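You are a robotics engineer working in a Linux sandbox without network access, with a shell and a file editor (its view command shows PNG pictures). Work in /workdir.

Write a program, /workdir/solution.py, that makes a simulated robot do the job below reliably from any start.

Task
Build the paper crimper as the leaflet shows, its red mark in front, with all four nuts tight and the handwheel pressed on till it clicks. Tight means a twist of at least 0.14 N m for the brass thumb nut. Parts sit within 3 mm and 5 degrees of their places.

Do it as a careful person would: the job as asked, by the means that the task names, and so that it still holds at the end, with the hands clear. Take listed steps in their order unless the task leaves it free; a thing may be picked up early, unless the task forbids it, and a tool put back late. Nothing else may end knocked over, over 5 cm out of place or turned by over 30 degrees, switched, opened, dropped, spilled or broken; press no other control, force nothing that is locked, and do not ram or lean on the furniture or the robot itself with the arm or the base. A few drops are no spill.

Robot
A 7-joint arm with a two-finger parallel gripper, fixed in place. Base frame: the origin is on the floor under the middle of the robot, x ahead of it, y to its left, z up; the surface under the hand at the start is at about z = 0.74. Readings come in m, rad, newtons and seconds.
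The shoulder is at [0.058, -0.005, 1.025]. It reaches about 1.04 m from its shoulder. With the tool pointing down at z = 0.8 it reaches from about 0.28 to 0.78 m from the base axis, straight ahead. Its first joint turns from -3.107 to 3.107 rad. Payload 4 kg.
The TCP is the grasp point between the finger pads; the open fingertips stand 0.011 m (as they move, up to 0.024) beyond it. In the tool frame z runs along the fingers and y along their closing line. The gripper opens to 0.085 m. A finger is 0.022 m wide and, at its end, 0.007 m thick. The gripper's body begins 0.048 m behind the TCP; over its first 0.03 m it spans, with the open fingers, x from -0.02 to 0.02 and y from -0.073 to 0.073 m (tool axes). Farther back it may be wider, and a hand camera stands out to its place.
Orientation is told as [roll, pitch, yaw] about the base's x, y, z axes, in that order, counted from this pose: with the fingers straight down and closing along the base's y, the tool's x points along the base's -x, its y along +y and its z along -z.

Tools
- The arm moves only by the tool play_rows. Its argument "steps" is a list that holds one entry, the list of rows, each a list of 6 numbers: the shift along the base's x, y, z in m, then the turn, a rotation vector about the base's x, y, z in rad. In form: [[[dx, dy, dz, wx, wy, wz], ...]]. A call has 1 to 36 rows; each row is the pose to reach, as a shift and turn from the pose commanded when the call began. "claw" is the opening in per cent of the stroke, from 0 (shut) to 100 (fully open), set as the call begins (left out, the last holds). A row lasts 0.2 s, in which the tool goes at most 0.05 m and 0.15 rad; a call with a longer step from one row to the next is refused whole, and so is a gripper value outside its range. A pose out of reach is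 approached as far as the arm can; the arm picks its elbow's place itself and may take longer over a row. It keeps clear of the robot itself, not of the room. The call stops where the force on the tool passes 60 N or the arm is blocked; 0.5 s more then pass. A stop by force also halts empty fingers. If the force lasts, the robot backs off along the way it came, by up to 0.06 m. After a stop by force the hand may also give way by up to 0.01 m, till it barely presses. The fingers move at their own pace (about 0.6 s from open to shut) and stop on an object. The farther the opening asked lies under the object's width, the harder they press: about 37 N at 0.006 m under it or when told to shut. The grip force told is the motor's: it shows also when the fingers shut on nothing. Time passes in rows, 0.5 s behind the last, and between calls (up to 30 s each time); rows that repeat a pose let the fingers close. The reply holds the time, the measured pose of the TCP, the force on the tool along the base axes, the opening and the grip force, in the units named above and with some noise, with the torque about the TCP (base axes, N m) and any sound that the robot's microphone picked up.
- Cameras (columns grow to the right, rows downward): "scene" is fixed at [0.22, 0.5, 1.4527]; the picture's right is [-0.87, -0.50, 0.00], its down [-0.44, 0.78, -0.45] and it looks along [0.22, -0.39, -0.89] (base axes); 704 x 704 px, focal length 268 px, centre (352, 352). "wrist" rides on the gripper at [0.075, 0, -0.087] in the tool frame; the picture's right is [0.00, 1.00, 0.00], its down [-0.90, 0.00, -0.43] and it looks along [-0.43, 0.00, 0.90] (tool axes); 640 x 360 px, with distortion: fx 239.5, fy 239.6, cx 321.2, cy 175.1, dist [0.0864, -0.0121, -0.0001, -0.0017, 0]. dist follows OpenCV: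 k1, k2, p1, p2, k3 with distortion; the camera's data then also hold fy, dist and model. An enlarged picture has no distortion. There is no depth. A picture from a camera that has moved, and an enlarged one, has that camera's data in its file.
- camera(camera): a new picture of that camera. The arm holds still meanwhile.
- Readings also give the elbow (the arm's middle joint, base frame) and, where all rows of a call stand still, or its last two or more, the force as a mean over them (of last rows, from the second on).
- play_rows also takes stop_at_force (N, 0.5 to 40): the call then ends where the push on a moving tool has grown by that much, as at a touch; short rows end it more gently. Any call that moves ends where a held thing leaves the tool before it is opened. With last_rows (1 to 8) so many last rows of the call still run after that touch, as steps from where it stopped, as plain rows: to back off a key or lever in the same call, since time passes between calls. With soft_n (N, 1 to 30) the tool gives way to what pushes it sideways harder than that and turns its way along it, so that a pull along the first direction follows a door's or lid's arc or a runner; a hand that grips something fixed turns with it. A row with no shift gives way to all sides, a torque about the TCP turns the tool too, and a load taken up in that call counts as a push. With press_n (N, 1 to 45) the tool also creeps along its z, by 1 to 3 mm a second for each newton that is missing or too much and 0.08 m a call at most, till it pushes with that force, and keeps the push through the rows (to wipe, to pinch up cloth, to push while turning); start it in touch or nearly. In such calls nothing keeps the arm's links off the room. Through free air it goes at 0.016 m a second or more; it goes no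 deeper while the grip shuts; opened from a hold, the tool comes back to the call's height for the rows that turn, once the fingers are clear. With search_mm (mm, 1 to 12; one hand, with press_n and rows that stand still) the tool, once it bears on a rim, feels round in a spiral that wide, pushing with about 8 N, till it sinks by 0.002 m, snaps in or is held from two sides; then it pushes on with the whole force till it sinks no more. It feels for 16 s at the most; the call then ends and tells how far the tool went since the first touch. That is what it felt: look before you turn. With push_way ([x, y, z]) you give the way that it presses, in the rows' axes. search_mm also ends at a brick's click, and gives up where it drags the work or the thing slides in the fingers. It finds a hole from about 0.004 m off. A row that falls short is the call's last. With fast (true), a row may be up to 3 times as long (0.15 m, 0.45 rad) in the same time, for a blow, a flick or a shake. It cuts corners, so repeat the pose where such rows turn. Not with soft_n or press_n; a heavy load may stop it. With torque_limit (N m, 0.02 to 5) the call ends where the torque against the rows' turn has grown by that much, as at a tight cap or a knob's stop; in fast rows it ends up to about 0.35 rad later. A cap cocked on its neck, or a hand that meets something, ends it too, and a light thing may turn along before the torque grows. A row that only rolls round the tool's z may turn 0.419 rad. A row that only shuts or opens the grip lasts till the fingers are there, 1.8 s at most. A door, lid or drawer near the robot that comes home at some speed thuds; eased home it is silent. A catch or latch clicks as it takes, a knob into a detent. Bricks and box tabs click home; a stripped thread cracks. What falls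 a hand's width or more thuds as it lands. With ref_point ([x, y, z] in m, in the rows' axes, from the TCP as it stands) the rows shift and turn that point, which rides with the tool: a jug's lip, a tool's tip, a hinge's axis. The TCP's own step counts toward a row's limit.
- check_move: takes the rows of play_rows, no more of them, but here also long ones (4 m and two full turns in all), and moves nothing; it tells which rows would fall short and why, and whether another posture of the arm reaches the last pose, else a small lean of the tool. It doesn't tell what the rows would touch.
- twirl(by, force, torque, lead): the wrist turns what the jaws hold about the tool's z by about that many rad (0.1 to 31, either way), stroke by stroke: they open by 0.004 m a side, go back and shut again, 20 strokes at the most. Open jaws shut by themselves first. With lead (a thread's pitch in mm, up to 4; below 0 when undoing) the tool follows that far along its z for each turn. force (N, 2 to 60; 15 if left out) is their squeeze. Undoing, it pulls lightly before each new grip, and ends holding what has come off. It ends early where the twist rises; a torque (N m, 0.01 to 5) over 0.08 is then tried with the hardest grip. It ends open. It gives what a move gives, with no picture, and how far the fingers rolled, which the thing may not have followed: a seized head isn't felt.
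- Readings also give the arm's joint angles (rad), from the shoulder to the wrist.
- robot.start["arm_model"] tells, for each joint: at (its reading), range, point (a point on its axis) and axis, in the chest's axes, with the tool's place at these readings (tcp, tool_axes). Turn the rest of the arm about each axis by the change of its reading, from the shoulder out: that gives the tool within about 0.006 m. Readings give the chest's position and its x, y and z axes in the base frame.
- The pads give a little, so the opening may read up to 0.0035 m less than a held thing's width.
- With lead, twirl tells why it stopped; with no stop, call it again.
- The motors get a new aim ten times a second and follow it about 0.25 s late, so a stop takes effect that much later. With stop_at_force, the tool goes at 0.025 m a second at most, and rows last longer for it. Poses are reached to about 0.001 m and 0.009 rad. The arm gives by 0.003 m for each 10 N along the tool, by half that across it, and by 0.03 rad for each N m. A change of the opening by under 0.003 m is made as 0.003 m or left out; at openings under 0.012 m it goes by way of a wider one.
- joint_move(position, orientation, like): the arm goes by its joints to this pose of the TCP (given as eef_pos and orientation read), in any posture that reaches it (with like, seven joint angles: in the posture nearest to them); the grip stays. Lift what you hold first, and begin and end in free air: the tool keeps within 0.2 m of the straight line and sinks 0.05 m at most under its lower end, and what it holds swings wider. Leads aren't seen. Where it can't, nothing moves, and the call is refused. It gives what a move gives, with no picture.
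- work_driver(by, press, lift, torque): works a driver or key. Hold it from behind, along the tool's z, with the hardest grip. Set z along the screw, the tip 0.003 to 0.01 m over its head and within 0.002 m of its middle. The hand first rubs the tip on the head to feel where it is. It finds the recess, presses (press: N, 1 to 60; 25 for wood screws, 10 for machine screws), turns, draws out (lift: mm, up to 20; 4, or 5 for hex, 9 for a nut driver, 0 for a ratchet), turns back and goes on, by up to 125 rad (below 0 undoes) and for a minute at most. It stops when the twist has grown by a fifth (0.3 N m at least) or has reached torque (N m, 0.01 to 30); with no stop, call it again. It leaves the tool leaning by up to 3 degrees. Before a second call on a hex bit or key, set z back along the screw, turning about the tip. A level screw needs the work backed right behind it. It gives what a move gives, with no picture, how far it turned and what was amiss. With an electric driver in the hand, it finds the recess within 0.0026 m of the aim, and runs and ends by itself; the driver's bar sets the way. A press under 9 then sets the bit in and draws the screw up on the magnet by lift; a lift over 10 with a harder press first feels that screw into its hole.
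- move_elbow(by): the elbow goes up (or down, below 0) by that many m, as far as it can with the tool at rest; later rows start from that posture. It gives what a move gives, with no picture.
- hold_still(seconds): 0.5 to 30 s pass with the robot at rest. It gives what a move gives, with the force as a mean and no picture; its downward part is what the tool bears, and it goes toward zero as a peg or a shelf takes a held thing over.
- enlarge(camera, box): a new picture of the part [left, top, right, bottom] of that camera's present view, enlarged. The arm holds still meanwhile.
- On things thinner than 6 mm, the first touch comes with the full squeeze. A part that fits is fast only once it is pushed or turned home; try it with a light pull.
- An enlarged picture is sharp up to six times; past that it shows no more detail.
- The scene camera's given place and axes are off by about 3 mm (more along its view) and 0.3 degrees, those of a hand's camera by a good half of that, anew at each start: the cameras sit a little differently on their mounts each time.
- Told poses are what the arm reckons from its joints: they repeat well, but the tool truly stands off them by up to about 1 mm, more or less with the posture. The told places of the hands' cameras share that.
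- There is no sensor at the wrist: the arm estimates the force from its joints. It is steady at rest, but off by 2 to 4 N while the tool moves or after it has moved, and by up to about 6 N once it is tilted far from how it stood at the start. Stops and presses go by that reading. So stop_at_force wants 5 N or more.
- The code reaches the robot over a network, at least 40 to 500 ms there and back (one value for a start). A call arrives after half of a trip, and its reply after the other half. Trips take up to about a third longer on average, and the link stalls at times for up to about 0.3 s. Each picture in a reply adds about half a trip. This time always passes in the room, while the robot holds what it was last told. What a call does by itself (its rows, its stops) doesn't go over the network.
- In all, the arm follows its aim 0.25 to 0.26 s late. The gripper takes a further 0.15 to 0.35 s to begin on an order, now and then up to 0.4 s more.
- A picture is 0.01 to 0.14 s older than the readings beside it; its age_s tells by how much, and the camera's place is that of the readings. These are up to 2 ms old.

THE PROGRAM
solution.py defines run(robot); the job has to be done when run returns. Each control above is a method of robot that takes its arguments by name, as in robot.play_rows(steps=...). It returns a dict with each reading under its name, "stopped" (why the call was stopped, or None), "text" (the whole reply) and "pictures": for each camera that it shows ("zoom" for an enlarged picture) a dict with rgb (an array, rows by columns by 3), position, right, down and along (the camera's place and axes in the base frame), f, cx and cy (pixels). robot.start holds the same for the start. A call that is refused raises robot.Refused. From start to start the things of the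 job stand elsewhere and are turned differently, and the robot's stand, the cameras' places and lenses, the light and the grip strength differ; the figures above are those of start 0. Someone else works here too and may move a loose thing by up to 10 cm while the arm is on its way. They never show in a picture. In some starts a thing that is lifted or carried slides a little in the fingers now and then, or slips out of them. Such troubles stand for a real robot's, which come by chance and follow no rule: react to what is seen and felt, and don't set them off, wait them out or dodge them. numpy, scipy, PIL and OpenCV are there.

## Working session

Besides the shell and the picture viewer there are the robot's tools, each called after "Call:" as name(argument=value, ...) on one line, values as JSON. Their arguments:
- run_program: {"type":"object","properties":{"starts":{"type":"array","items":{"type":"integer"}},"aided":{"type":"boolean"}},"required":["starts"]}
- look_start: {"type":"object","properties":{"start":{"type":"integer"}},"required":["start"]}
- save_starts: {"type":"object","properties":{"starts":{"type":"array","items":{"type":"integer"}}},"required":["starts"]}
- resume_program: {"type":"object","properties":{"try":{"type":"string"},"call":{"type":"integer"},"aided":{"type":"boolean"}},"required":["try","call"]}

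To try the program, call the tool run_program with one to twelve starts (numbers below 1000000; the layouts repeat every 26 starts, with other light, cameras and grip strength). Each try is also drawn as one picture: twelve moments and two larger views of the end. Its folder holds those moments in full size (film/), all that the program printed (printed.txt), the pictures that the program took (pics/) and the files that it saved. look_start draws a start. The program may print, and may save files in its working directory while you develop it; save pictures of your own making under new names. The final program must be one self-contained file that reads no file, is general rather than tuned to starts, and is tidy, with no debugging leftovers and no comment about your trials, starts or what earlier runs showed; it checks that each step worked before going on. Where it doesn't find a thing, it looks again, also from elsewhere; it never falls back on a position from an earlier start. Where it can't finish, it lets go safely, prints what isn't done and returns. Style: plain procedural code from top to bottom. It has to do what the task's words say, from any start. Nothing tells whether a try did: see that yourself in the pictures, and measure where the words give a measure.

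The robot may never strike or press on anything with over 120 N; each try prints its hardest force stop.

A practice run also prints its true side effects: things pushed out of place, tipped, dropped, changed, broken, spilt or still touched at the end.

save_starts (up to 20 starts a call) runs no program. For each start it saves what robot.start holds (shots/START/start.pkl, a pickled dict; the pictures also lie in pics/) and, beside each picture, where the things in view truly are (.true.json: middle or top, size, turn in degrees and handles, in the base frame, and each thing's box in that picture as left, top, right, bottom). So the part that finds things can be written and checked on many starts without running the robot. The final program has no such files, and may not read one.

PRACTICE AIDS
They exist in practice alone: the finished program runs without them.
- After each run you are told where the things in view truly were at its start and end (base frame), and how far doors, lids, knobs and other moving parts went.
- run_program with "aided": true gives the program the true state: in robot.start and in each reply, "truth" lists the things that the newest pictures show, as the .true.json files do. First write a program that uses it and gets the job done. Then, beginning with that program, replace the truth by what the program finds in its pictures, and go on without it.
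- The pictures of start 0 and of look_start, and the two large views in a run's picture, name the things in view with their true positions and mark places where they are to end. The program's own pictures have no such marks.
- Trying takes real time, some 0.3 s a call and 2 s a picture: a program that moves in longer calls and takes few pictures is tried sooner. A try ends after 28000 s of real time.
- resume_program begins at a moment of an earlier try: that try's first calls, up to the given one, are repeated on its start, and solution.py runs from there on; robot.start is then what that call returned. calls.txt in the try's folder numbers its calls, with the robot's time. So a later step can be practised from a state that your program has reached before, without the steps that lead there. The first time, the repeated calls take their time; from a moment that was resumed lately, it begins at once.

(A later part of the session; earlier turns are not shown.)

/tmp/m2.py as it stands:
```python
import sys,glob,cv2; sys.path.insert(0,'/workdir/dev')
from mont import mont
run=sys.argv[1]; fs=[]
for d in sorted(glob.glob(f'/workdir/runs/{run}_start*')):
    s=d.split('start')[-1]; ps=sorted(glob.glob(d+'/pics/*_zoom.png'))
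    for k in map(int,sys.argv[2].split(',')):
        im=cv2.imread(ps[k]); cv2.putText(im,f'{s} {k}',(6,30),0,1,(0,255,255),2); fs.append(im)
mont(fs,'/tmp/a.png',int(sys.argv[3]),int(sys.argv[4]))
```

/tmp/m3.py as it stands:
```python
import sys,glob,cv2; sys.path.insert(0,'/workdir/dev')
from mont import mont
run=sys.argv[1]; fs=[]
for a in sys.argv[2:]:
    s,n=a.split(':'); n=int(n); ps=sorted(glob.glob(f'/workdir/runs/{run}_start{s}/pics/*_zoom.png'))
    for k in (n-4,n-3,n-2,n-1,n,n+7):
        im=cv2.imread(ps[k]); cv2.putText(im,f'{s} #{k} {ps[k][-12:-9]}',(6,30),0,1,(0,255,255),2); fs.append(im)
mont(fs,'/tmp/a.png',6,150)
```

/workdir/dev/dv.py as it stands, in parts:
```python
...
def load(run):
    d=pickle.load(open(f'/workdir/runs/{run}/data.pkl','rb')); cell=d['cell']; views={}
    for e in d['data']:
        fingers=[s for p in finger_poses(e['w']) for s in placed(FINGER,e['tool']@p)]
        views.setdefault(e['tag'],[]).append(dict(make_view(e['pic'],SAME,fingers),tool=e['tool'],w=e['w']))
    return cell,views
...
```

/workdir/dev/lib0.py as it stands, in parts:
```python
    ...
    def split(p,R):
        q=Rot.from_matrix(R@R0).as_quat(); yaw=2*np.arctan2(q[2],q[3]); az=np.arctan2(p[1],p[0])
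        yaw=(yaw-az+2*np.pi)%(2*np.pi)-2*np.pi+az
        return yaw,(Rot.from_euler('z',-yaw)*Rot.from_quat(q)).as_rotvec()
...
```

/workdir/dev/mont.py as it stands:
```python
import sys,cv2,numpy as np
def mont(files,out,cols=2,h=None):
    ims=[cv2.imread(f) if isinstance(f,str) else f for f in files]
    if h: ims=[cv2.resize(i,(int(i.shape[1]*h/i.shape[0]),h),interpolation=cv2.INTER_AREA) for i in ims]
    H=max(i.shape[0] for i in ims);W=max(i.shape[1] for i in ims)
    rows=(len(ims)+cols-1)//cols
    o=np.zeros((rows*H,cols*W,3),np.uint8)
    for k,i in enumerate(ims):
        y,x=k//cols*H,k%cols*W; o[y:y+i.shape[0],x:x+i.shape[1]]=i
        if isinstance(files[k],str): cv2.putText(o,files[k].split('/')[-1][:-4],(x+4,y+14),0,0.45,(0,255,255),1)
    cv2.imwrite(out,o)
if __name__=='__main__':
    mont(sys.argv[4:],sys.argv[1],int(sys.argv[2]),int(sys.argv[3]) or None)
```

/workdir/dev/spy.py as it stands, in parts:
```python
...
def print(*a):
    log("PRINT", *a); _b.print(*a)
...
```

Call:
run_program(starts=[168,169,170,171,172,173,174,175,176,177,178,179])

```text
start 168: the program ran to its end; ended at 1611 s after 501 calls; force stops 0; side effects: none; picture: runs/029_start168/film.png
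truly, at the start (base frame, m): crimper base middle [0.486, 0.431, 0.798], turned -54.0 degrees; bearing block middle [0.141, 0.449, 0.764], turned -117.0 degrees; bearing block middle [0.371, 0.57, 0.764], turned -45.0 degrees; bearing block middle [0.208, 0.616, 0.764], turned 60.0 degrees; bearing block middle [0.34, 0.69, 0.762], turned 177.0 degrees; silver fluted roller middle [0.397, 0.312, 0.765], turned 45.0 degrees; gold fluted roller middle [0.356, 0.261, 0.765], turned 45.0 degrees; feed table middle [0.286, 0.513, 0.768], turned -45.0 degrees; paper guide peg middle [0.518, 0.244, 0.761], turned 159.0 degrees; bearing cap middle [0.76, 0.234, 0.752], turned -138.0 degrees; feed table middle [0.227, 0.453, 0.768], turned -45.0 degrees; paper guide peg middle [0.549, 0.268, 0.761], turned 107.0 degrees; bearing cap middle [0.518, 0.063, 0.751], turned 80.0 degrees; brass thumb nut middle [0.69, 0.252, 0.753], turned -45.0 degrees; brass thumb nut middle [0.726, 0.217, 0.753], turned -45.0 degrees; brass thumb nut middle [0.648, 0.21, 0.753], turned -45.0 degrees
truly, at the end (base frame, m): crimper base middle [0.485, 0.431, 0.798], turned -54.0 degrees; bearing block middle [0.441, 0.492, 0.81], turned 126.0 degrees; bearing block middle [0.441, 0.492, 0.778], turned -54.0 degrees; bearing block middle [0.529, 0.37, 0.778], turned -54.0 degrees; bearing block middle [0.529, 0.37, 0.81], turned 126.0 degrees; silver fluted roller middle [0.484, 0.431, 0.788], turned 36.0 degrees; gold fluted roller middle [0.491, 0.422, 0.82], turned 35.0 degrees; feed table middle [0.449, 0.406, 0.782], turned -54.0 degrees; paper guide peg middle [0.424, 0.439, 0.804], turned -160.0 degrees; bearing cap middle [0.529, 0.37, 0.83], turned -54.0 degrees; feed table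 middle [0.521, 0.457, 0.782], turned -54.0 degrees; paper guide peg middle [0.473, 0.371, 0.804], turned 20.0 degrees; bearing cap middle [0.441, 0.492, 0.83], turned 126.0 degrees; brass thumb nut middle [0.549, 0.385, 0.839], turned -78.0 degrees; brass thumb nut middle [0.51, 0.357, 0.839], turned -55.0 degrees; brass thumb nut middle [0.461, 0.506, 0.839], turned -28.0 degrees
The paper crimper is built.

start 169: the program ran to its end; ended at 1838 s after 536 calls; force stops 0; side effects: none; picture: runs/029_start169/film.png
truly, at the start (base frame, m): crimper base middle [0.487, 0.466, 0.798], turned -45.0 degrees; bearing block middle [0.397, 0.588, 0.764], turned -75.0 degrees; bearing block middle [0.374, 0.636, 0.764], turned -45.0 degrees; bearing block middle [0.249, 0.503, 0.764], turned 23.0 degrees; bearing block middle [0.334, 0.738, 0.764], turned -37.0 degrees; silver fluted roller middle [0.399, 0.377, 0.765], turned 45.0 degrees; gold fluted roller middle [0.358, 0.327, 0.765], turned 45.0 degrees; feed table middle [0.289, 0.579, 0.768], turned -45.0 degrees; paper guide peg middle [0.331, 0.501, 0.761], turned -2.0 degrees; bearing cap middle [0.674, 0.367, 0.752], turned -31.0 degrees; feed table middle [0.202, 0.639, 0.768], turned -147.0 degrees; paper guide peg middle [0.576, 0.148, 0.761], turned -94.0 degrees; bearing cap middle [0.604, 0.414, 0.752], turned -48.0 degrees; brass thumb nut middle [0.692, 0.317, 0.753], turned -45.0 degrees; brass thumb nut middle [0.749, 0.278, 0.753], turned -122.0 degrees; brass thumb nut middle [0.65, 0.275, 0.753], turned -45.0 degrees
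truly, at the end (base frame, m): crimper base middle [0.487, 0.466, 0.798], turned -45.0 degrees; bearing block middle [0.54, 0.412, 0.81], turned -45.0 degrees; bearing block middle [0.434, 0.52, 0.81], turned -45.0 degrees; bearing block middle [0.434, 0.52, 0.778], turned -45.0 degrees; bearing block middle [0.541, 0.413, 0.778], turned -45.0 degrees; silver fluted roller middle [0.487, 0.466, 0.788], turned 45.0 degrees; gold fluted roller middle [0.495, 0.458, 0.82], turned 45.0 degrees; feed table middle [0.455, 0.435, 0.782], turned -45.0 degrees; paper guide peg middle [0.485, 0.405, 0.804], turned 4.0 degrees; bearing cap middle [0.434, 0.519, 0.83], turned 135.0 degrees; feed table middle [0.519, 0.497, 0.782], turned -45.0 degrees; paper guide peg middle [0.426, 0.465, 0.804], turned -46.0 degrees; bearing cap middle [0.541, 0.413, 0.83], turned -45.0 degrees; brass thumb nut middle [0.451, 0.536, 0.839], turned -58.0 degrees; brass thumb nut middle [0.417, 0.502, 0.839], turned -121.0 degrees; brass thumb nut middle [0.523, 0.396, 0.839], turned -72.0 degrees
The paper crimper is built.

start 170: the program ran to its end; ended at 2942 s after 832 calls; force stops 0; side effects: none; picture: runs/029_start170/film.png
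truly, at the start (base frame, m): crimper base middle [0.487, 0.466, 0.798], turned -45.0 degrees; bearing block middle [0.156, 0.605, 0.764], turned 31.0 degrees; bearing block middle [0.283, 0.717, 0.764], turned 168.0 degrees; bearing block middle [0.225, 0.394, 0.748], turned 58.0 degrees; bearing block middle [0.223, 0.661, 0.764], turned 104.0 degrees; silver fluted roller middle [0.399, 0.377, 0.765], turned 45.0 degrees; gold fluted roller middle [0.358, 0.327, 0.765], turned 45.0 degrees; feed table middle [0.343, 0.593, 0.768], turned 63.0 degrees; paper guide peg middle [0.457, 0.202, 0.761], turned 101.0 degrees; bearing cap middle [0.592, 0.122, 0.752], turned -77.0 degrees; feed table middle [0.195, 0.477, 0.768], turned -134.0 degrees; paper guide peg middle [0.48, 0.284, 0.761], turned -155.0 degrees; bearing cap middle [0.669, 0.39, 0.752], turned -92.0 degrees; brass thumb nut middle [0.692, 0.317, 0.753], turned -45.0 degrees; brass thumb nut middle [0.728, 0.282, 0.753], turned -45.0 degrees; brass thumb nut middle [0.65, 0.275, 0.753], turned -45.0 degrees
truly, at the end (base frame, m): crimper base middle [0.487, 0.466, 0.798], turned -45.0 degrees; bearing block middle [0.433, 0.519, 0.778], turned -45.0 degrees; bearing block middle [0.433, 0.519, 0.81], turned 135.0 degrees; bearing block middle [0.539, 0.413, 0.778], turned -45.0 degrees; bearing block middle [0.539, 0.413, 0.81], turned 135.0 degrees; silver fluted roller middle [0.486, 0.466, 0.788], turned 45.0 degrees; gold fluted roller middle [0.494, 0.458, 0.82], turned 45.0 degrees; feed table middle [0.518, 0.498, 0.782], turned 135.0 degrees; paper guide peg middle [0.484, 0.405, 0.804], turned 51.0 degrees; bearing cap middle [0.433, 0.519, 0.83], turned -45.0 degrees; feed table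 middle [0.455, 0.435, 0.782], turned -45.0 degrees; paper guide peg middle [0.425, 0.464, 0.804], turned -140.0 degrees; bearing cap middle [0.54, 0.412, 0.83], turned 135.0 degrees; brass thumb nut middle [0.451, 0.536, 0.839], turned -61.0 degrees; brass thumb nut middle [0.557, 0.43, 0.839], turned -86.0 degrees; brass thumb nut middle [0.523, 0.396, 0.839], turned -86.0 degrees
The paper crimper is built.

start 171: the program ran to its end; ended at 2125 s after 602 calls; force stops 0; side effects: none; picture: runs/029_start171/film.png
truly, at the start (base frame, m): crimper base middle [0.558, 0.466, 0.798], turned -45.0 degrees; bearing block middle [0.302, 0.685, 0.764], turned 70.0 degrees; bearing block middle [0.463, 0.606, 0.764], turned -148.0 degrees; bearing block middle [0.428, 0.708, 0.764], turned -30.0 degrees; bearing block middle [0.24, 0.595, 0.764], turned 123.0 degrees; silver fluted roller middle [0.469, 0.377, 0.765], turned 45.0 degrees; gold fluted roller middle [0.429, 0.327, 0.765], turned 45.0 degrees; feed table middle [0.36, 0.579, 0.768], turned -45.0 degrees; paper guide peg middle [0.598, 0.14, 0.761], turned 101.0 degrees; bearing cap middle [0.681, 0.322, 0.752], turned -154.0 degrees; feed table middle [0.338, 0.478, 0.768], turned 97.0 degrees; paper guide peg middle [0.579, 0.264, 0.761], turned -72.0 degrees; bearing cap middle [0.593, 0.321, 0.752], turned -43.0 degrees; brass thumb nut middle [0.763, 0.317, 0.753], turned -45.0 degrees; brass thumb nut middle [0.798, 0.282, 0.753], turned -45.0 degrees; brass thumb nut middle [0.721, 0.275, 0.753], turned -45.0 degrees
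truly, at the end (base frame, m): crimper base middle [0.558, 0.466, 0.798], turned -45.0 degrees; bearing block middle [0.611, 0.413, 0.778], turned 135.0 degrees; bearing block middle [0.612, 0.413, 0.81], turned 135.0 degrees; bearing block middle [0.504, 0.519, 0.81], turned -45.0 degrees; bearing block middle [0.504, 0.52, 0.778], turned 135.0 degrees; gold fluted roller middle [0.566, 0.459, 0.82], turned 45.0 degrees; feed table middle [0.589, 0.497, 0.782], turned 135.0 degrees; paper guide peg middle [0.497, 0.465, 0.804], turned -147.0 degrees; bearing cap middle [0.611, 0.413, 0.83], turned -44.0 degrees; feed table middle [0.526, 0.435, 0.782], turned -45.0 degrees; paper guide peg middle [0.555, 0.406, 0.804], turned 119.0 degrees; bearing cap middle [0.504, 0.518, 0.83], turned 136.0 degrees; brass thumb nut middle [0.488, 0.502, 0.839], turned -51.0 degrees; brass thumb nut middle [0.521, 0.536, 0.839], turned -76.0 degrees; brass thumb nut middle [0.594, 0.396, 0.839], turned -71.0 degrees; brass thumb nut middle [0.628, 0.43, 0.839], turned 143.0 degrees
The paper crimper is built.

start 172: the program ran to its end; ended at 1647 s after 498 calls; force stops 0; side effects: none; picture: runs/029_start172/film.png
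truly, at the start (base frame, m): crimper base middle [0.467, 0.474, 0.798], turned -43.0 degrees; bearing block middle [0.384, 0.605, 0.764], turned -43.0 degrees; bearing block middle [0.347, 0.638, 0.764], turned -43.0 degrees; bearing block middle [0.294, 0.714, 0.764], turned -64.0 degrees; bearing block middle [0.217, 0.468, 0.764], turned 4.0 degrees; silver fluted roller middle [0.382, 0.382, 0.765], turned 47.0 degrees; gold fluted roller middle [0.344, 0.33, 0.765], turned 47.0 degrees; feed table middle [0.291, 0.587, 0.768], turned 137.0 degrees; paper guide peg middle [0.431, 0.232, 0.761], turned -21.0 degrees; bearing cap middle [0.516, 0.319, 0.752], turned -25.0 degrees; feed table middle [0.141, 0.627, 0.768], turned -105.0 degrees; paper guide peg middle [0.467, 0.189, 0.761], turned 46.0 degrees; bearing cap middle [0.581, 0.344, 0.752], turned -135.0 degrees; brass thumb nut middle [0.678, 0.334, 0.753], turned -43.0 degrees; brass thumb nut middle [0.715, 0.3, 0.753], turned -43.0 degrees; brass thumb nut middle [0.637, 0.29, 0.753], turned -43.0 degrees
truly, at the end (base frame, m): crimper base middle [0.467, 0.473, 0.798], turned -43.0 degrees; bearing block middle [0.412, 0.525, 0.81], turned -43.0 degrees; bearing block middle [0.522, 0.422, 0.81], turned -43.0 degrees; bearing block middle [0.412, 0.524, 0.778], turned -43.0 degrees; bearing block middle [0.522, 0.422, 0.778], turned -43.0 degrees; silver fluted roller middle [0.466, 0.473, 0.788], turned -133.0 degrees; gold fluted roller middle [0.475, 0.466, 0.82], turned 47.0 degrees; feed table middle [0.497, 0.505, 0.782], turned 137.0 degrees; paper guide peg middle [0.468, 0.412, 0.804], turned -73.0 degrees; bearing cap middle [0.411, 0.524, 0.83], turned 137.0 degrees; feed table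 middle [0.437, 0.44, 0.782], turned -43.0 degrees; paper guide peg middle [0.406, 0.469, 0.804], turned 50.0 degrees; bearing cap middle [0.523, 0.423, 0.83], turned -43.0 degrees; brass thumb nut middle [0.395, 0.506, 0.839], turned -65.0 degrees; brass thumb nut middle [0.428, 0.542, 0.839], turned -49.0 degrees; brass thumb nut middle [0.538, 0.44, 0.839], turned -71.0 degrees
The paper crimper is built.

start 173: the program ran to its end; ended at 1607 s after 499 calls; force stops 0; side effects: none; picture: runs/029_start173/film.png
truly, at the start (base frame, m): crimper base middle [0.553, 0.366, 0.798], turned 128.0 degrees; bearing block middle [0.197, 0.481, 0.764], turned -76.0 degrees; bearing block middle [0.343, 0.472, 0.764], turned -130.0 degrees; bearing block middle [0.374, 0.565, 0.764], turned -45.0 degrees; bearing block middle [0.493, 0.501, 0.764], turned 130.0 degrees; silver fluted roller middle [0.434, 0.271, 0.765], turned 45.0 degrees; gold fluted roller middle [0.394, 0.221, 0.765], turned 45.0 degrees; feed table middle [0.272, 0.611, 0.768], turned 78.0 degrees; paper guide peg middle [0.628, 0.24, 0.761], turned -40.0 degrees; bearing cap middle [0.584, 0.033, 0.752], turned -26.0 degrees; feed table middle [0.292, 0.368, 0.768], turned 137.0 degrees; paper guide peg middle [0.489, 0.094, 0.752], turned 55.0 degrees; bearing cap middle [0.522, 0.055, 0.751], turned 115.0 degrees; brass thumb nut middle [0.71, 0.209, 0.753], turned 164.0 degrees; brass thumb nut middle [0.763, 0.176, 0.753], turned -45.0 degrees; brass thumb nut middle [0.685, 0.169, 0.753], turned -45.0 degrees
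truly, at the end (base frame, m): crimper base middle [0.553, 0.366, 0.798], turned 128.0 degrees; bearing block middle [0.598, 0.307, 0.81], turned -52.0 degrees; bearing block middle [0.507, 0.426, 0.778], turned 128.0 degrees; bearing block middle [0.506, 0.426, 0.81], turned -52.0 degrees; bearing block middle [0.598, 0.307, 0.778], turned 128.0 degrees; silver fluted roller middle [0.553, 0.366, 0.788], turned -142.0 degrees; gold fluted roller middle [0.546, 0.375, 0.82], turned -142.0 degrees; feed table middle [0.587, 0.393, 0.782], turned -53.0 degrees; paper guide peg middle [0.613, 0.36, 0.804], turned -72.0 degrees; bearing cap middle [0.599, 0.306, 0.83], turned -52.0 degrees; feed table middle [0.518, 0.339, 0.782], turned -52.0 degrees; paper guide peg middle [0.562, 0.427, 0.804], turned 1.0 degrees; bearing cap middle [0.507, 0.426, 0.83], turned -52.0 degrees; brass thumb nut middle [0.526, 0.44, 0.839], turned 56.0 degrees; brass thumb nut middle [0.618, 0.321, 0.839], turned -141.0 degrees; brass thumb nut middle [0.488, 0.411, 0.839], turned 114.0 degrees
The paper crimper is built.

start 174: the program ran to its end; ended at 2269 s after 679 calls; force stops 0; side effects: none; picture: runs/029_start174/film.png
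truly, at the start (base frame, m): crimper base middle [0.523, 0.431, 0.798], turned -45.0 degrees; bearing block middle [0.342, 0.446, 0.764], turned 48.0 degrees; bearing block middle [0.245, 0.374, 0.748], turned -122.0 degrees; bearing block middle [0.346, 0.746, 0.763], turned 164.0 degrees; bearing block middle [0.371, 0.655, 0.764], turned -76.0 degrees; silver fluted roller middle [0.434, 0.342, 0.765], turned 45.0 degrees; gold fluted roller middle [0.394, 0.292, 0.765], turned 45.0 degrees; feed table middle [0.364, 0.523, 0.768], turned 130.0 degrees; paper guide peg middle [0.295, 0.407, 0.761], turned -160.0 degrees; bearing cap middle [0.657, 0.353, 0.752], turned -45.0 degrees; feed table middle [0.194, 0.512, 0.768], turned -98.0 degrees; paper guide peg middle [0.528, 0.276, 0.761], turned 62.0 degrees; bearing cap middle [0.583, 0.306, 0.752], turned -55.0 degrees; brass thumb nut middle [0.728, 0.282, 0.753], turned -45.0 degrees; brass thumb nut middle [0.763, 0.247, 0.753], turned -45.0 degrees; brass thumb nut middle [0.685, 0.24, 0.753], turned -45.0 degrees
truly, at the end (base frame, m): crimper base middle [0.523, 0.431, 0.798], turned -45.0 degrees; bearing block middle [0.576, 0.377, 0.81], turned -45.0 degrees; bearing block middle [0.469, 0.484, 0.81], turned 135.0 degrees; bearing block middle [0.47, 0.484, 0.778], turned 135.0 degrees; bearing block middle [0.575, 0.377, 0.778], turned -46.0 degrees; silver fluted roller middle [0.522, 0.431, 0.788], turned 45.0 degrees; gold fluted roller middle [0.53, 0.423, 0.82], turned 45.0 degrees; feed table middle [0.491, 0.399, 0.782], turned -45.0 degrees; paper guide peg middle [0.461, 0.429, 0.804], turned -131.0 degrees; bearing cap middle [0.469, 0.484, 0.83], turned 135.0 degrees; feed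 table middle [0.554, 0.462, 0.782], turned 135.0 degrees; paper guide peg middle [0.52, 0.37, 0.804], turned 51.0 degrees; bearing cap middle [0.576, 0.378, 0.83], turned -45.0 degrees; brass thumb nut middle [0.593, 0.394, 0.839], turned -65.0 degrees; brass thumb nut middle [0.559, 0.361, 0.839], turned -58.0 degrees; brass thumb nut middle [0.487, 0.501, 0.839], turned -71.0 degrees
The paper crimper is built.

start 175: the program ran to its end; ended at 1791 s after 508 calls; force stops 0; side effects: none; picture: runs/029_start175/film.png
truly, at the start (base frame, m): crimper base middle [0.487, 0.466, 0.798], turned -45.0 degrees; bearing block middle [0.409, 0.6, 0.764], turned -45.0 degrees; bearing block middle [0.206, 0.694, 0.762], turned 19.0 degrees; bearing block middle [0.178, 0.617, 0.764], turned 148.0 degrees; bearing block middle [0.313, 0.677, 0.764], turned -36.0 degrees; silver fluted roller middle [0.399, 0.377, 0.765], turned 45.0 degrees; gold fluted roller middle [0.358, 0.327, 0.765], turned 45.0 degrees; feed table middle [0.289, 0.579, 0.768], turned -45.0 degrees; paper guide peg middle [0.553, 0.199, 0.761], turned -82.0 degrees; bearing cap middle [0.542, 0.329, 0.752], turned -36.0 degrees; feed table middle [0.217, 0.506, 0.768], turned -168.0 degrees; paper guide peg middle [0.605, 0.248, 0.761], turned -156.0 degrees; bearing cap middle [0.718, 0.361, 0.752], turned 15.0 degrees; brass thumb nut middle [0.692, 0.317, 0.753], turned -45.0 degrees; brass thumb nut middle [0.728, 0.282, 0.753], turned -45.0 degrees; brass thumb nut middle [0.663, 0.285, 0.753], turned 35.0 degrees
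truly, at the end (base frame, m): crimper base middle [0.488, 0.466, 0.798], turned -45.0 degrees; bearing block middle [0.435, 0.52, 0.778], turned -45.0 degrees; bearing block middle [0.435, 0.52, 0.81], turned -45.0 degrees; bearing block middle [0.541, 0.413, 0.81], turned 135.0 degrees; bearing block middle [0.541, 0.413, 0.778], turned -45.0 degrees; silver fluted roller middle [0.489, 0.466, 0.788], turned -135.0 degrees; gold fluted roller middle [0.496, 0.459, 0.82], turned 45.0 degrees; feed table middle [0.519, 0.498, 0.782], turned -45.0 degrees; paper guide peg middle [0.428, 0.465, 0.804], turned 17.0 degrees; bearing cap middle [0.435, 0.52, 0.83], turned 135.0 degrees; feed table middle [0.457, 0.435, 0.782], turned -45.0 degrees; paper guide peg middle [0.487, 0.405, 0.804], turned -140.0 degrees; bearing cap middle [0.541, 0.414, 0.83], turned -45.0 degrees; brass thumb nut middle [0.524, 0.396, 0.839], turned -61.0 degrees; brass thumb nut middle [0.452, 0.536, 0.839], turned -74.0 degrees; brass thumb nut middle [0.558, 0.43, 0.839], turned 24.0 degrees
The paper crimper is built.

start 176: the program ran to its end; ended at 1764 s after 539 calls; force stops 0; side effects: none; picture: runs/029_start176/film.png
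truly, at the start (base frame, m): crimper base middle [0.359, 0.459, 0.798], turned -45.0 degrees; bearing block middle [0.173, 0.598, 0.764], turned -124.0 degrees; bearing block middle [0.289, 0.595, 0.764], turned 177.0 degrees; bearing block middle [0.232, 0.69, 0.764], turned -99.0 degrees; bearing block middle [0.173, 0.739, 0.764], turned 127.0 degrees; silver fluted roller middle [0.271, 0.37, 0.765], turned 45.0 degrees; gold fluted roller middle [0.231, 0.32, 0.765], turned 45.0 degrees; feed table middle [0.07, 0.663, 0.768], turned -9.0 degrees; paper guide peg middle [0.315, 0.151, 0.753], turned -135.0 degrees; bearing cap middle [0.649, 0.324, 0.744], turned -135.0 degrees; feed table middle [0.162, 0.49, 0.768], turned -136.0 degrees; paper guide peg middle [0.413, 0.299, 0.761], turned 88.0 degrees; bearing cap middle [0.48, 0.365, 0.752], turned -88.0 degrees; brass thumb nut middle [0.565, 0.312, 0.753], turned -45.0 degrees; brass thumb nut middle [0.601, 0.276, 0.753], turned -45.0 degrees; brass thumb nut middle [0.523, 0.269, 0.753], turned -45.0 degrees
truly, at the end (base frame, m): crimper base middle [0.36, 0.459, 0.798], turned -45.0 degrees; bearing block middle [0.307, 0.512, 0.81], turned 135.0 degrees; bearing block middle [0.413, 0.406, 0.81], turned 135.0 degrees; bearing block middle [0.306, 0.512, 0.778], turned -45.0 degrees; bearing block middle [0.413, 0.406, 0.778], turned 135.0 degrees; gold fluted roller middle [0.368, 0.451, 0.82], turned 45.0 degrees; feed table middle [0.391, 0.49, 0.782], turned -45.0 degrees; paper guide peg middle [0.359, 0.398, 0.804], turned 154.0 degrees; bearing cap middle [0.307, 0.513, 0.83], turned -45.0 degrees; feed table middle [0.329, 0.428, 0.782], turned -45.0 degrees; paper guide peg middle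 [0.299, 0.457, 0.804], turned 123.0 degrees; bearing cap middle [0.413, 0.407, 0.83], turned -45.0 degrees; brass thumb nut middle [0.43, 0.423, 0.839], turned -59.0 degrees; brass thumb nut middle [0.396, 0.389, 0.839], turned -62.0 degrees; brass thumb nut middle [0.29, 0.495, 0.839], turned -73.0 degrees; brass thumb nut middle [0.324, 0.529, 0.839], turned -61.0 degrees
The paper crimper is built.

start 177: the program ran to its end; ended at 1719 s after 532 calls; force stops 0; side effects: none; picture: runs/029_start177/film.png
truly, at the start (base frame, m): crimper base middle [0.373, 0.457, 0.798], turned 141.0 degrees; bearing block middle [0.144, 0.459, 0.764], turned -92.0 degrees; bearing block middle [0.164, 0.759, 0.764], turned 121.0 degrees; bearing block middle [0.201, 0.587, 0.764], turned 31.0 degrees; bearing block middle [0.059, 0.486, 0.764], turned -131.0 degrees; silver fluted roller middle [0.257, 0.377, 0.765], turned 45.0 degrees; gold fluted roller middle [0.217, 0.327, 0.765], turned 45.0 degrees; feed table middle [0.085, 0.672, 0.768], turned -5.0 degrees; paper guide peg middle [0.472, 0.264, 0.761], turned 56.0 degrees; bearing cap middle [0.62, 0.342, 0.748], turned -138.0 degrees; feed table middle [0.11, 0.553, 0.768], turned -132.0 degrees; paper guide peg middle [0.364, 0.265, 0.761], turned -64.0 degrees; bearing cap middle [0.515, 0.353, 0.752], turned -45.0 degrees; brass thumb nut middle [0.551, 0.317, 0.753], turned -45.0 degrees; brass thumb nut middle [0.586, 0.282, 0.753], turned -45.0 degrees; brass thumb nut middle [0.508, 0.275, 0.753], turned -45.0 degrees
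truly, at the end (base frame, m): crimper base middle [0.373, 0.457, 0.798], turned 141.0 degrees; bearing block middle [0.314, 0.504, 0.81], turned -39.0 degrees; bearing block middle [0.431, 0.41, 0.778], turned 141.0 degrees; bearing block middle [0.315, 0.505, 0.778], turned -39.0 degrees; bearing block middle [0.431, 0.41, 0.81], turned 141.0 degrees; silver fluted roller middle [0.374, 0.457, 0.788], turned -129.0 degrees; gold fluted roller middle [0.364, 0.464, 0.82], turned -129.0 degrees; feed table middle [0.4, 0.491, 0.782], turned -39.0 degrees; paper guide peg middle [0.367, 0.518, 0.804], turned 68.0 degrees; bearing cap middle [0.314, 0.504, 0.83], turned 141.0 degrees; feed table middle [0.345, 0.423, 0.782], turned -39.0 degrees; paper guide peg middle [0.432, 0.465, 0.804], turned -32.0 degrees; bearing cap middle [0.43, 0.409, 0.83], turned -39.0 degrees; brass thumb nut middle [0.446, 0.428, 0.839], turned -61.0 degrees; brass thumb nut middle [0.415, 0.391, 0.839], turned -123.0 degrees; brass thumb nut middle [0.299, 0.486, 0.839], turned -133.0 degrees
The paper crimper is built.

start 178: the program ran to its end; ended at 1623 s after 500 calls; force stops 0; side effects: none; picture: runs/029_start178/film.png
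truly, at the start (base frame, m): crimper base middle [0.487, 0.395, 0.798], turned -45.0 degrees; bearing block middle [0.351, 0.472, 0.764], turned -153.0 degrees; bearing block middle [0.392, 0.576, 0.764], turned 146.0 degrees; bearing block middle [0.129, 0.449, 0.763], turned -88.0 degrees; bearing block middle [0.344, 0.655, 0.764], turned -111.0 degrees; silver fluted roller middle [0.399, 0.307, 0.765], turned 45.0 degrees; gold fluted roller middle [0.358, 0.257, 0.765], turned 45.0 degrees; feed table middle [0.254, 0.54, 0.768], turned 100.0 degrees; paper guide peg middle [0.629, 0.284, 0.761], turned -64.0 degrees; bearing cap middle [0.577, 0.072, 0.752], turned 66.0 degrees; feed table middle [0.216, 0.382, 0.768], turned 172.0 degrees; paper guide peg middle [0.765, 0.247, 0.752], turned 110.0 degrees; bearing cap middle [0.718, 0.281, 0.752], turned 52.0 degrees; brass thumb nut middle [0.692, 0.247, 0.753], turned -45.0 degrees; brass thumb nut middle [0.728, 0.211, 0.753], turned -45.0 degrees; brass thumb nut middle [0.65, 0.204, 0.753], turned -45.0 degrees
truly, at the end (base frame, m): crimper base middle [0.487, 0.395, 0.798], turned -45.0 degrees; bearing block middle [0.54, 0.342, 0.81], turned 135.0 degrees; bearing block middle [0.434, 0.449, 0.778], turned 135.0 degrees; bearing block middle [0.433, 0.449, 0.81], turned 135.0 degrees; bearing block middle [0.539, 0.342, 0.778], turned 135.0 degrees; silver fluted roller middle [0.486, 0.396, 0.788], turned 45.0 degrees; gold fluted roller middle [0.494, 0.388, 0.82], turned 45.0 degrees; feed table middle [0.455, 0.364, 0.782], turned -45.0 degrees; paper guide peg middle [0.425, 0.394, 0.804], turned 29.0 degrees; bearing cap middle [0.433, 0.448, 0.83], turned 135.0 degrees; feed table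 middle [0.517, 0.426, 0.782], turned 135.0 degrees; paper guide peg middle [0.484, 0.334, 0.804], turned 81.0 degrees; bearing cap middle [0.539, 0.342, 0.83], turned 135.0 degrees; brass thumb nut middle [0.417, 0.431, 0.839], turned -59.0 degrees; brass thumb nut middle [0.557, 0.359, 0.839], turned -52.0 degrees; brass thumb nut middle [0.45, 0.465, 0.839], turned -62.0 degrees
The paper crimper is built.

start 179: the program ran to its end; ended at 1807 s after 534 calls; force stops 0; side effects: none; picture: runs/029_start179/film.png
truly, at the start (base frame, m): crimper base middle [0.381, 0.501, 0.798], turned -45.0 degrees; bearing block middle [0.143, 0.75, 0.764], turned -17.0 degrees; bearing block middle [0.224, 0.555, 0.764], turned -46.0 degrees; bearing block middle [0.298, 0.63, 0.764], turned 127.0 degrees; bearing block middle [0.197, 0.742, 0.764], turned -45.0 degrees; silver fluted roller middle [0.293, 0.413, 0.765], turned 45.0 degrees; gold fluted roller middle [0.252, 0.363, 0.765], turned 45.0 degrees; feed table middle [0.059, 0.655, 0.768], turned -153.0 degrees; paper guide peg middle [0.39, 0.189, 0.753], turned 159.0 degrees; bearing cap middle [0.513, 0.39, 0.752], turned -138.0 degrees; feed table middle [0.113, 0.495, 0.768], turned 53.0 degrees; paper guide peg middle [0.567, 0.407, 0.761], turned -132.0 degrees; bearing cap middle [0.673, 0.331, 0.752], turned 40.0 degrees; brass thumb nut middle [0.586, 0.353, 0.753], turned -45.0 degrees; brass thumb nut middle [0.637, 0.306, 0.753], turned 170.0 degrees; brass thumb nut middle [0.545, 0.299, 0.753], turned -14.0 degrees
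truly, at the end (base frame, m): crimper base middle [0.381, 0.502, 0.798], turned -45.0 degrees; bearing block middle [0.433, 0.449, 0.81], turned -45.0 degrees; bearing block middle [0.433, 0.449, 0.778], turned -45.0 degrees; bearing block middle [0.327, 0.555, 0.778], turned 135.0 degrees; bearing block middle [0.328, 0.555, 0.81], turned -45.0 degrees; silver fluted roller middle [0.381, 0.501, 0.788], turned 45.0 degrees; gold fluted roller middle [0.388, 0.494, 0.82], turned 45.0 degrees; feed table middle [0.412, 0.533, 0.782], turned -45.0 degrees; paper guide peg middle [0.379, 0.442, 0.804], turned 89.0 degrees; bearing cap middle [0.328, 0.555, 0.83], turned -45.0 degrees; feed table middle [0.349, 0.471, 0.782], turned 135.0 degrees; paper guide peg middle [0.319, 0.5, 0.804], turned -76.0 degrees; bearing cap middle [0.434, 0.449, 0.83], turned 135.0 degrees; brass thumb nut middle [0.345, 0.572, 0.839], turned -49.0 degrees; brass thumb nut middle [0.311, 0.538, 0.839], turned -170.0 degrees; brass thumb nut middle [0.451, 0.466, 0.839], turned -34.0 degrees
The paper crimper is built.
```

```bash
cd /workdir; cat > /tmp/w.py <<'E'
import glob,json,sys
for d in sorted(glob.glob(f'/workdir/runs/{sys.argv[1]}_start*')):
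    js=sorted(glob.glob(d+'/pics/*_zoom.json')); fs=[json.load(open(j)) for j in js]
    key=lambda c:(round(c['f'],1),round(c['cx'],1),round(c['cy'],1))
    wide=[key(c)==key(fs[0]) for c in fs]
    runs=[];i=0
    while i<len(wide):
        if wide[i]:
            j=i
            while j<len(wide) and wide[j]: j+=1
            runs.append((i,j-i)); i=j
        else: i+=1
    calls=[l.split()[3] for l in open(d+'/calls.txt') if len(l.split())>3]
    print(d[-3:],len(js),runs,'twirls',calls.count('twirl'),'joint',calls.count('joint_move'))
E
python3 /tmp/w.py 029; python3 - <<'E'
import glob,sys,cv2; sys.path.insert(0,'/workdir/dev')
from mont import mont
fs=[]
for d in sorted(glob.glob('/workdir/runs/029_start*')):
    im=cv2.imread(d+'/film.png')[620:980,640:1280].copy(); cv2.putText(im,d[-3:],(6,340),0,1.2,(0,255,255),2); fs.append(im)
mont(fs,'/tmp/b.png',3,330)
E
python3 /tmp/m2.py 029 -15,-5 6 150
```

```text
168 113 [(0, 3), (4, 6)] twirls 20 joint 0
169 128 [(0, 3), (4, 6), (68, 2), (76, 6)] twirls 20 joint 0
170 207 [(0, 3), (4, 6), (36, 2), (44, 6), (64, 2), (72, 6), (131, 2), (139, 6), (147, 2), (155, 6)] twirls 20 joint 0
171 152 [(0, 3), (4, 12), (49, 2), (57, 6), (125, 2), (133, 6)] twirls 20 joint 0
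172 111 [(0, 3), (4, 6)] twirls 20 joint 1
173 112 [(0, 3), (4, 6)] twirls 20 joint 0
174 171 [(0, 3), (4, 6), (31, 2), (39, 6), (62, 2), (70, 6), (81, 2), (89, 6)] twirls 20 joint 0
175 113 [(0, 3), (4, 6)] twirls 20 joint 0
176 116 [(0, 3), (4, 6)] twirls 20 joint 0
177 118 [(0, 3), (4, 6)] twirls 20 joint 0
178 112 [(0, 3), (4, 6)] twirls 20 joint 0
179 126 [(0, 3), (4, 6), (79, 2), (87, 6)] twirls 20 joint 0
```

View /tmp/a.png

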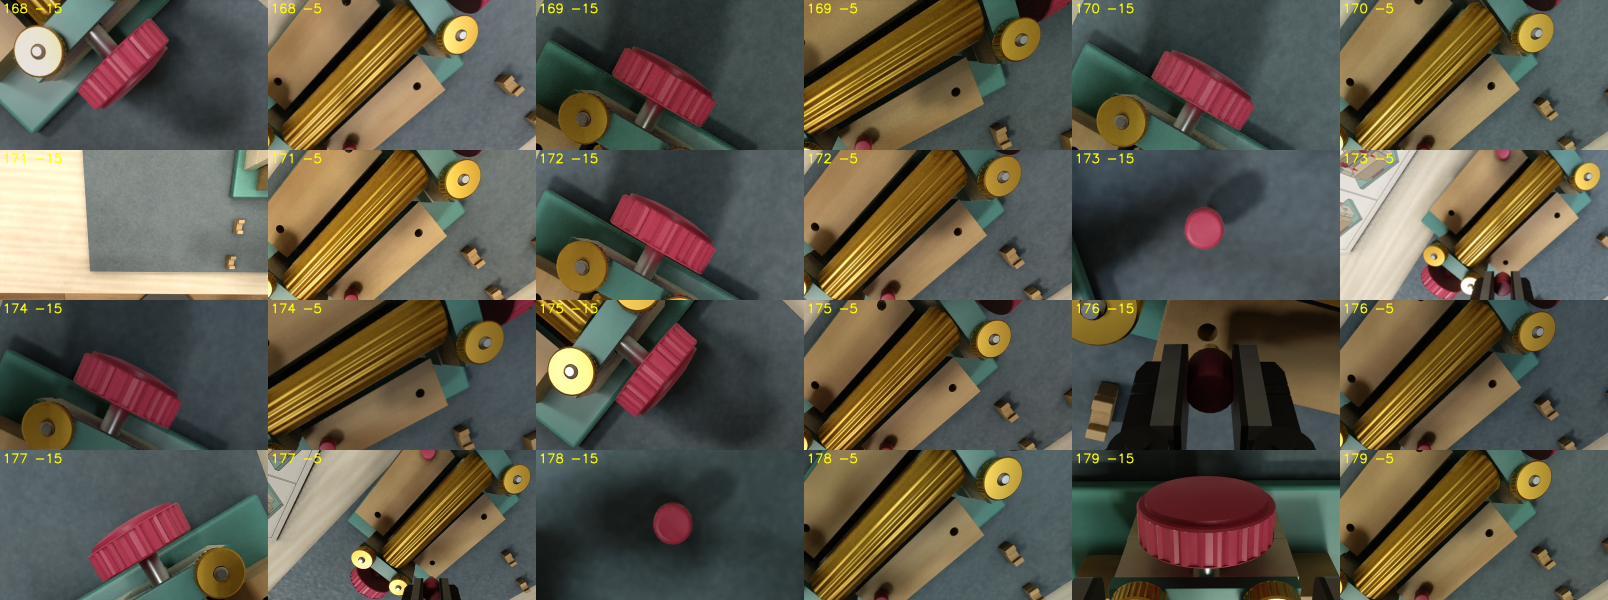

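View /tmp/b.png

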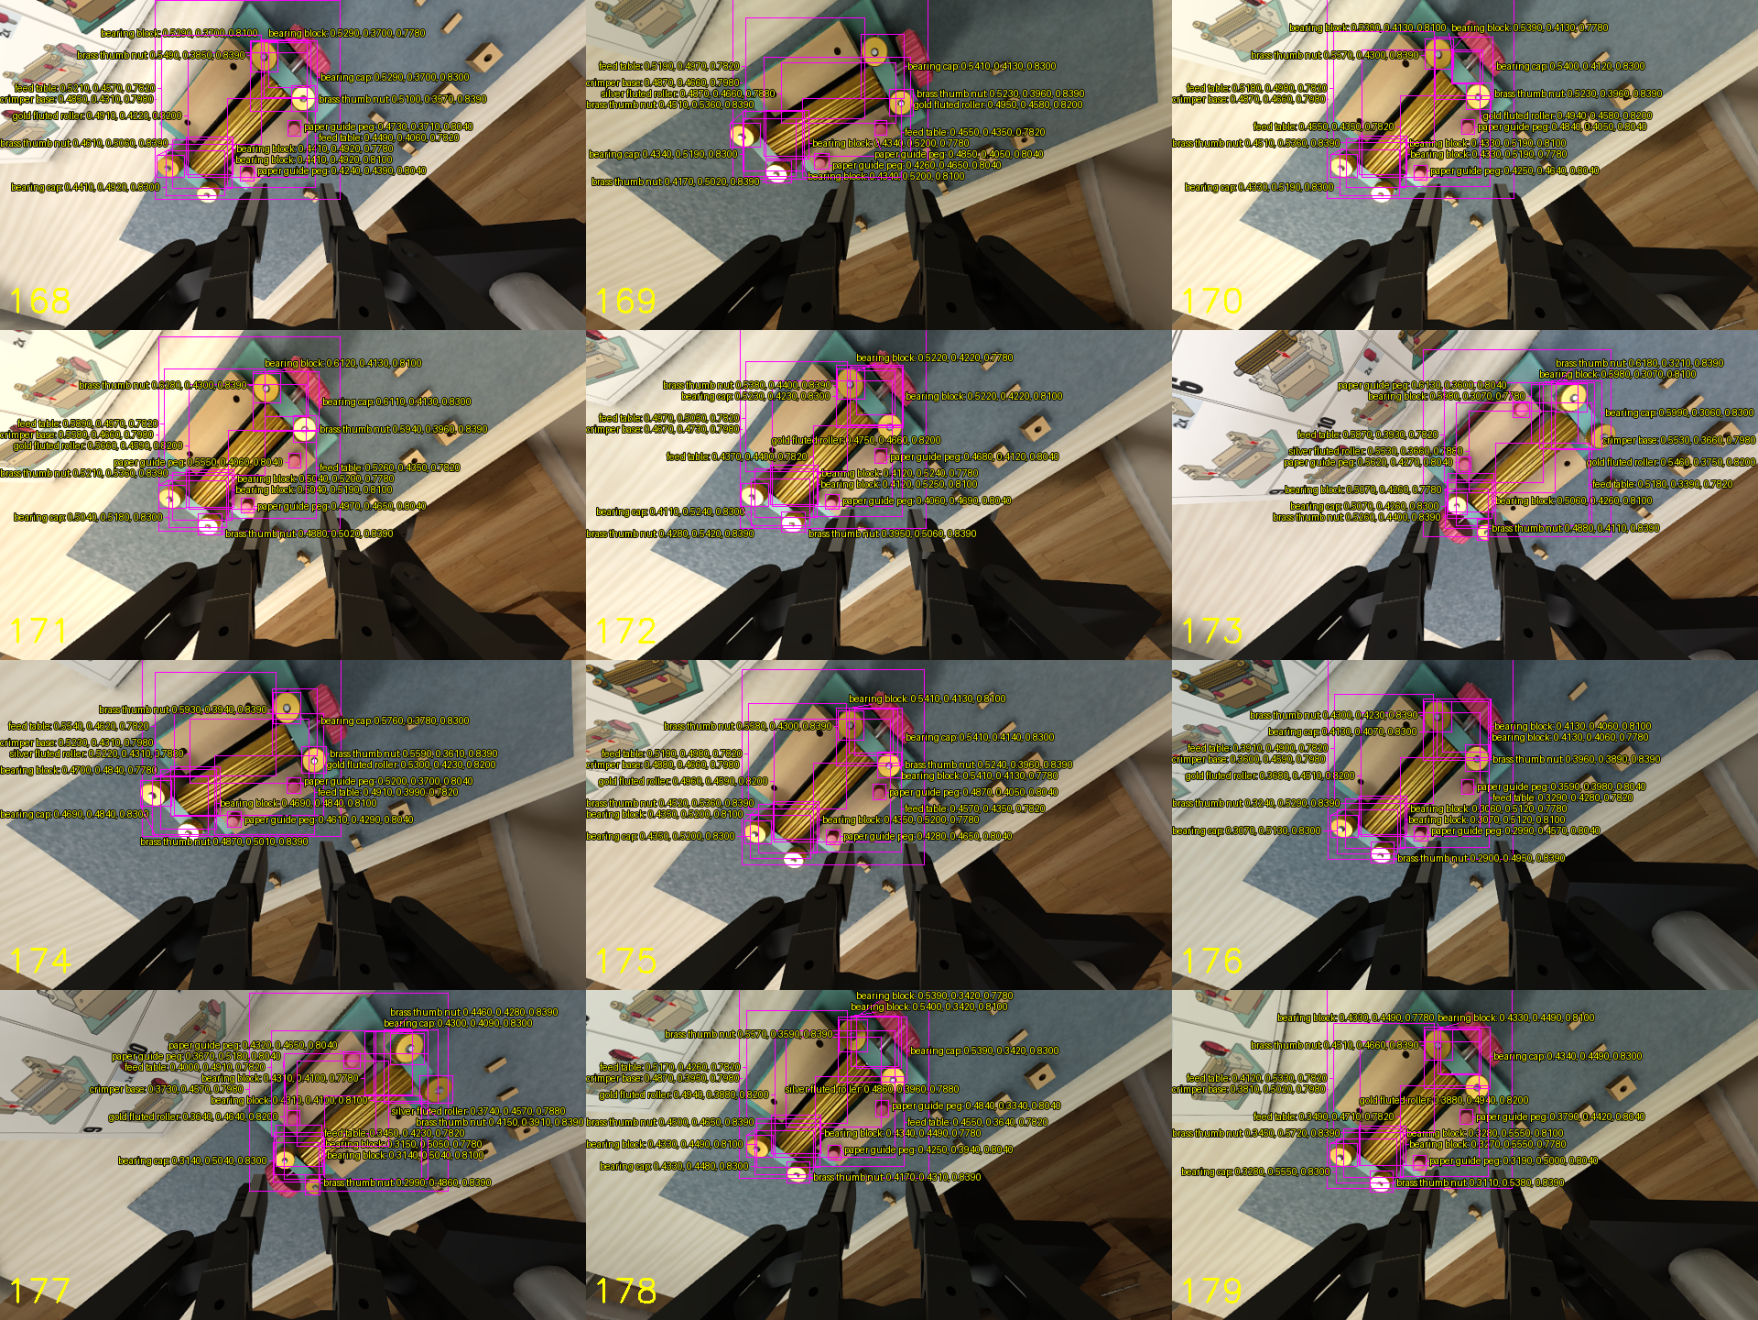

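```bash
cd /workdir; python3 /tmp/m3.py 029 169:68 170:36 170:64 170:131 170:147 171:49 171:125 174:31 174:62 174:81 179:79
```

```text
(no output)
```

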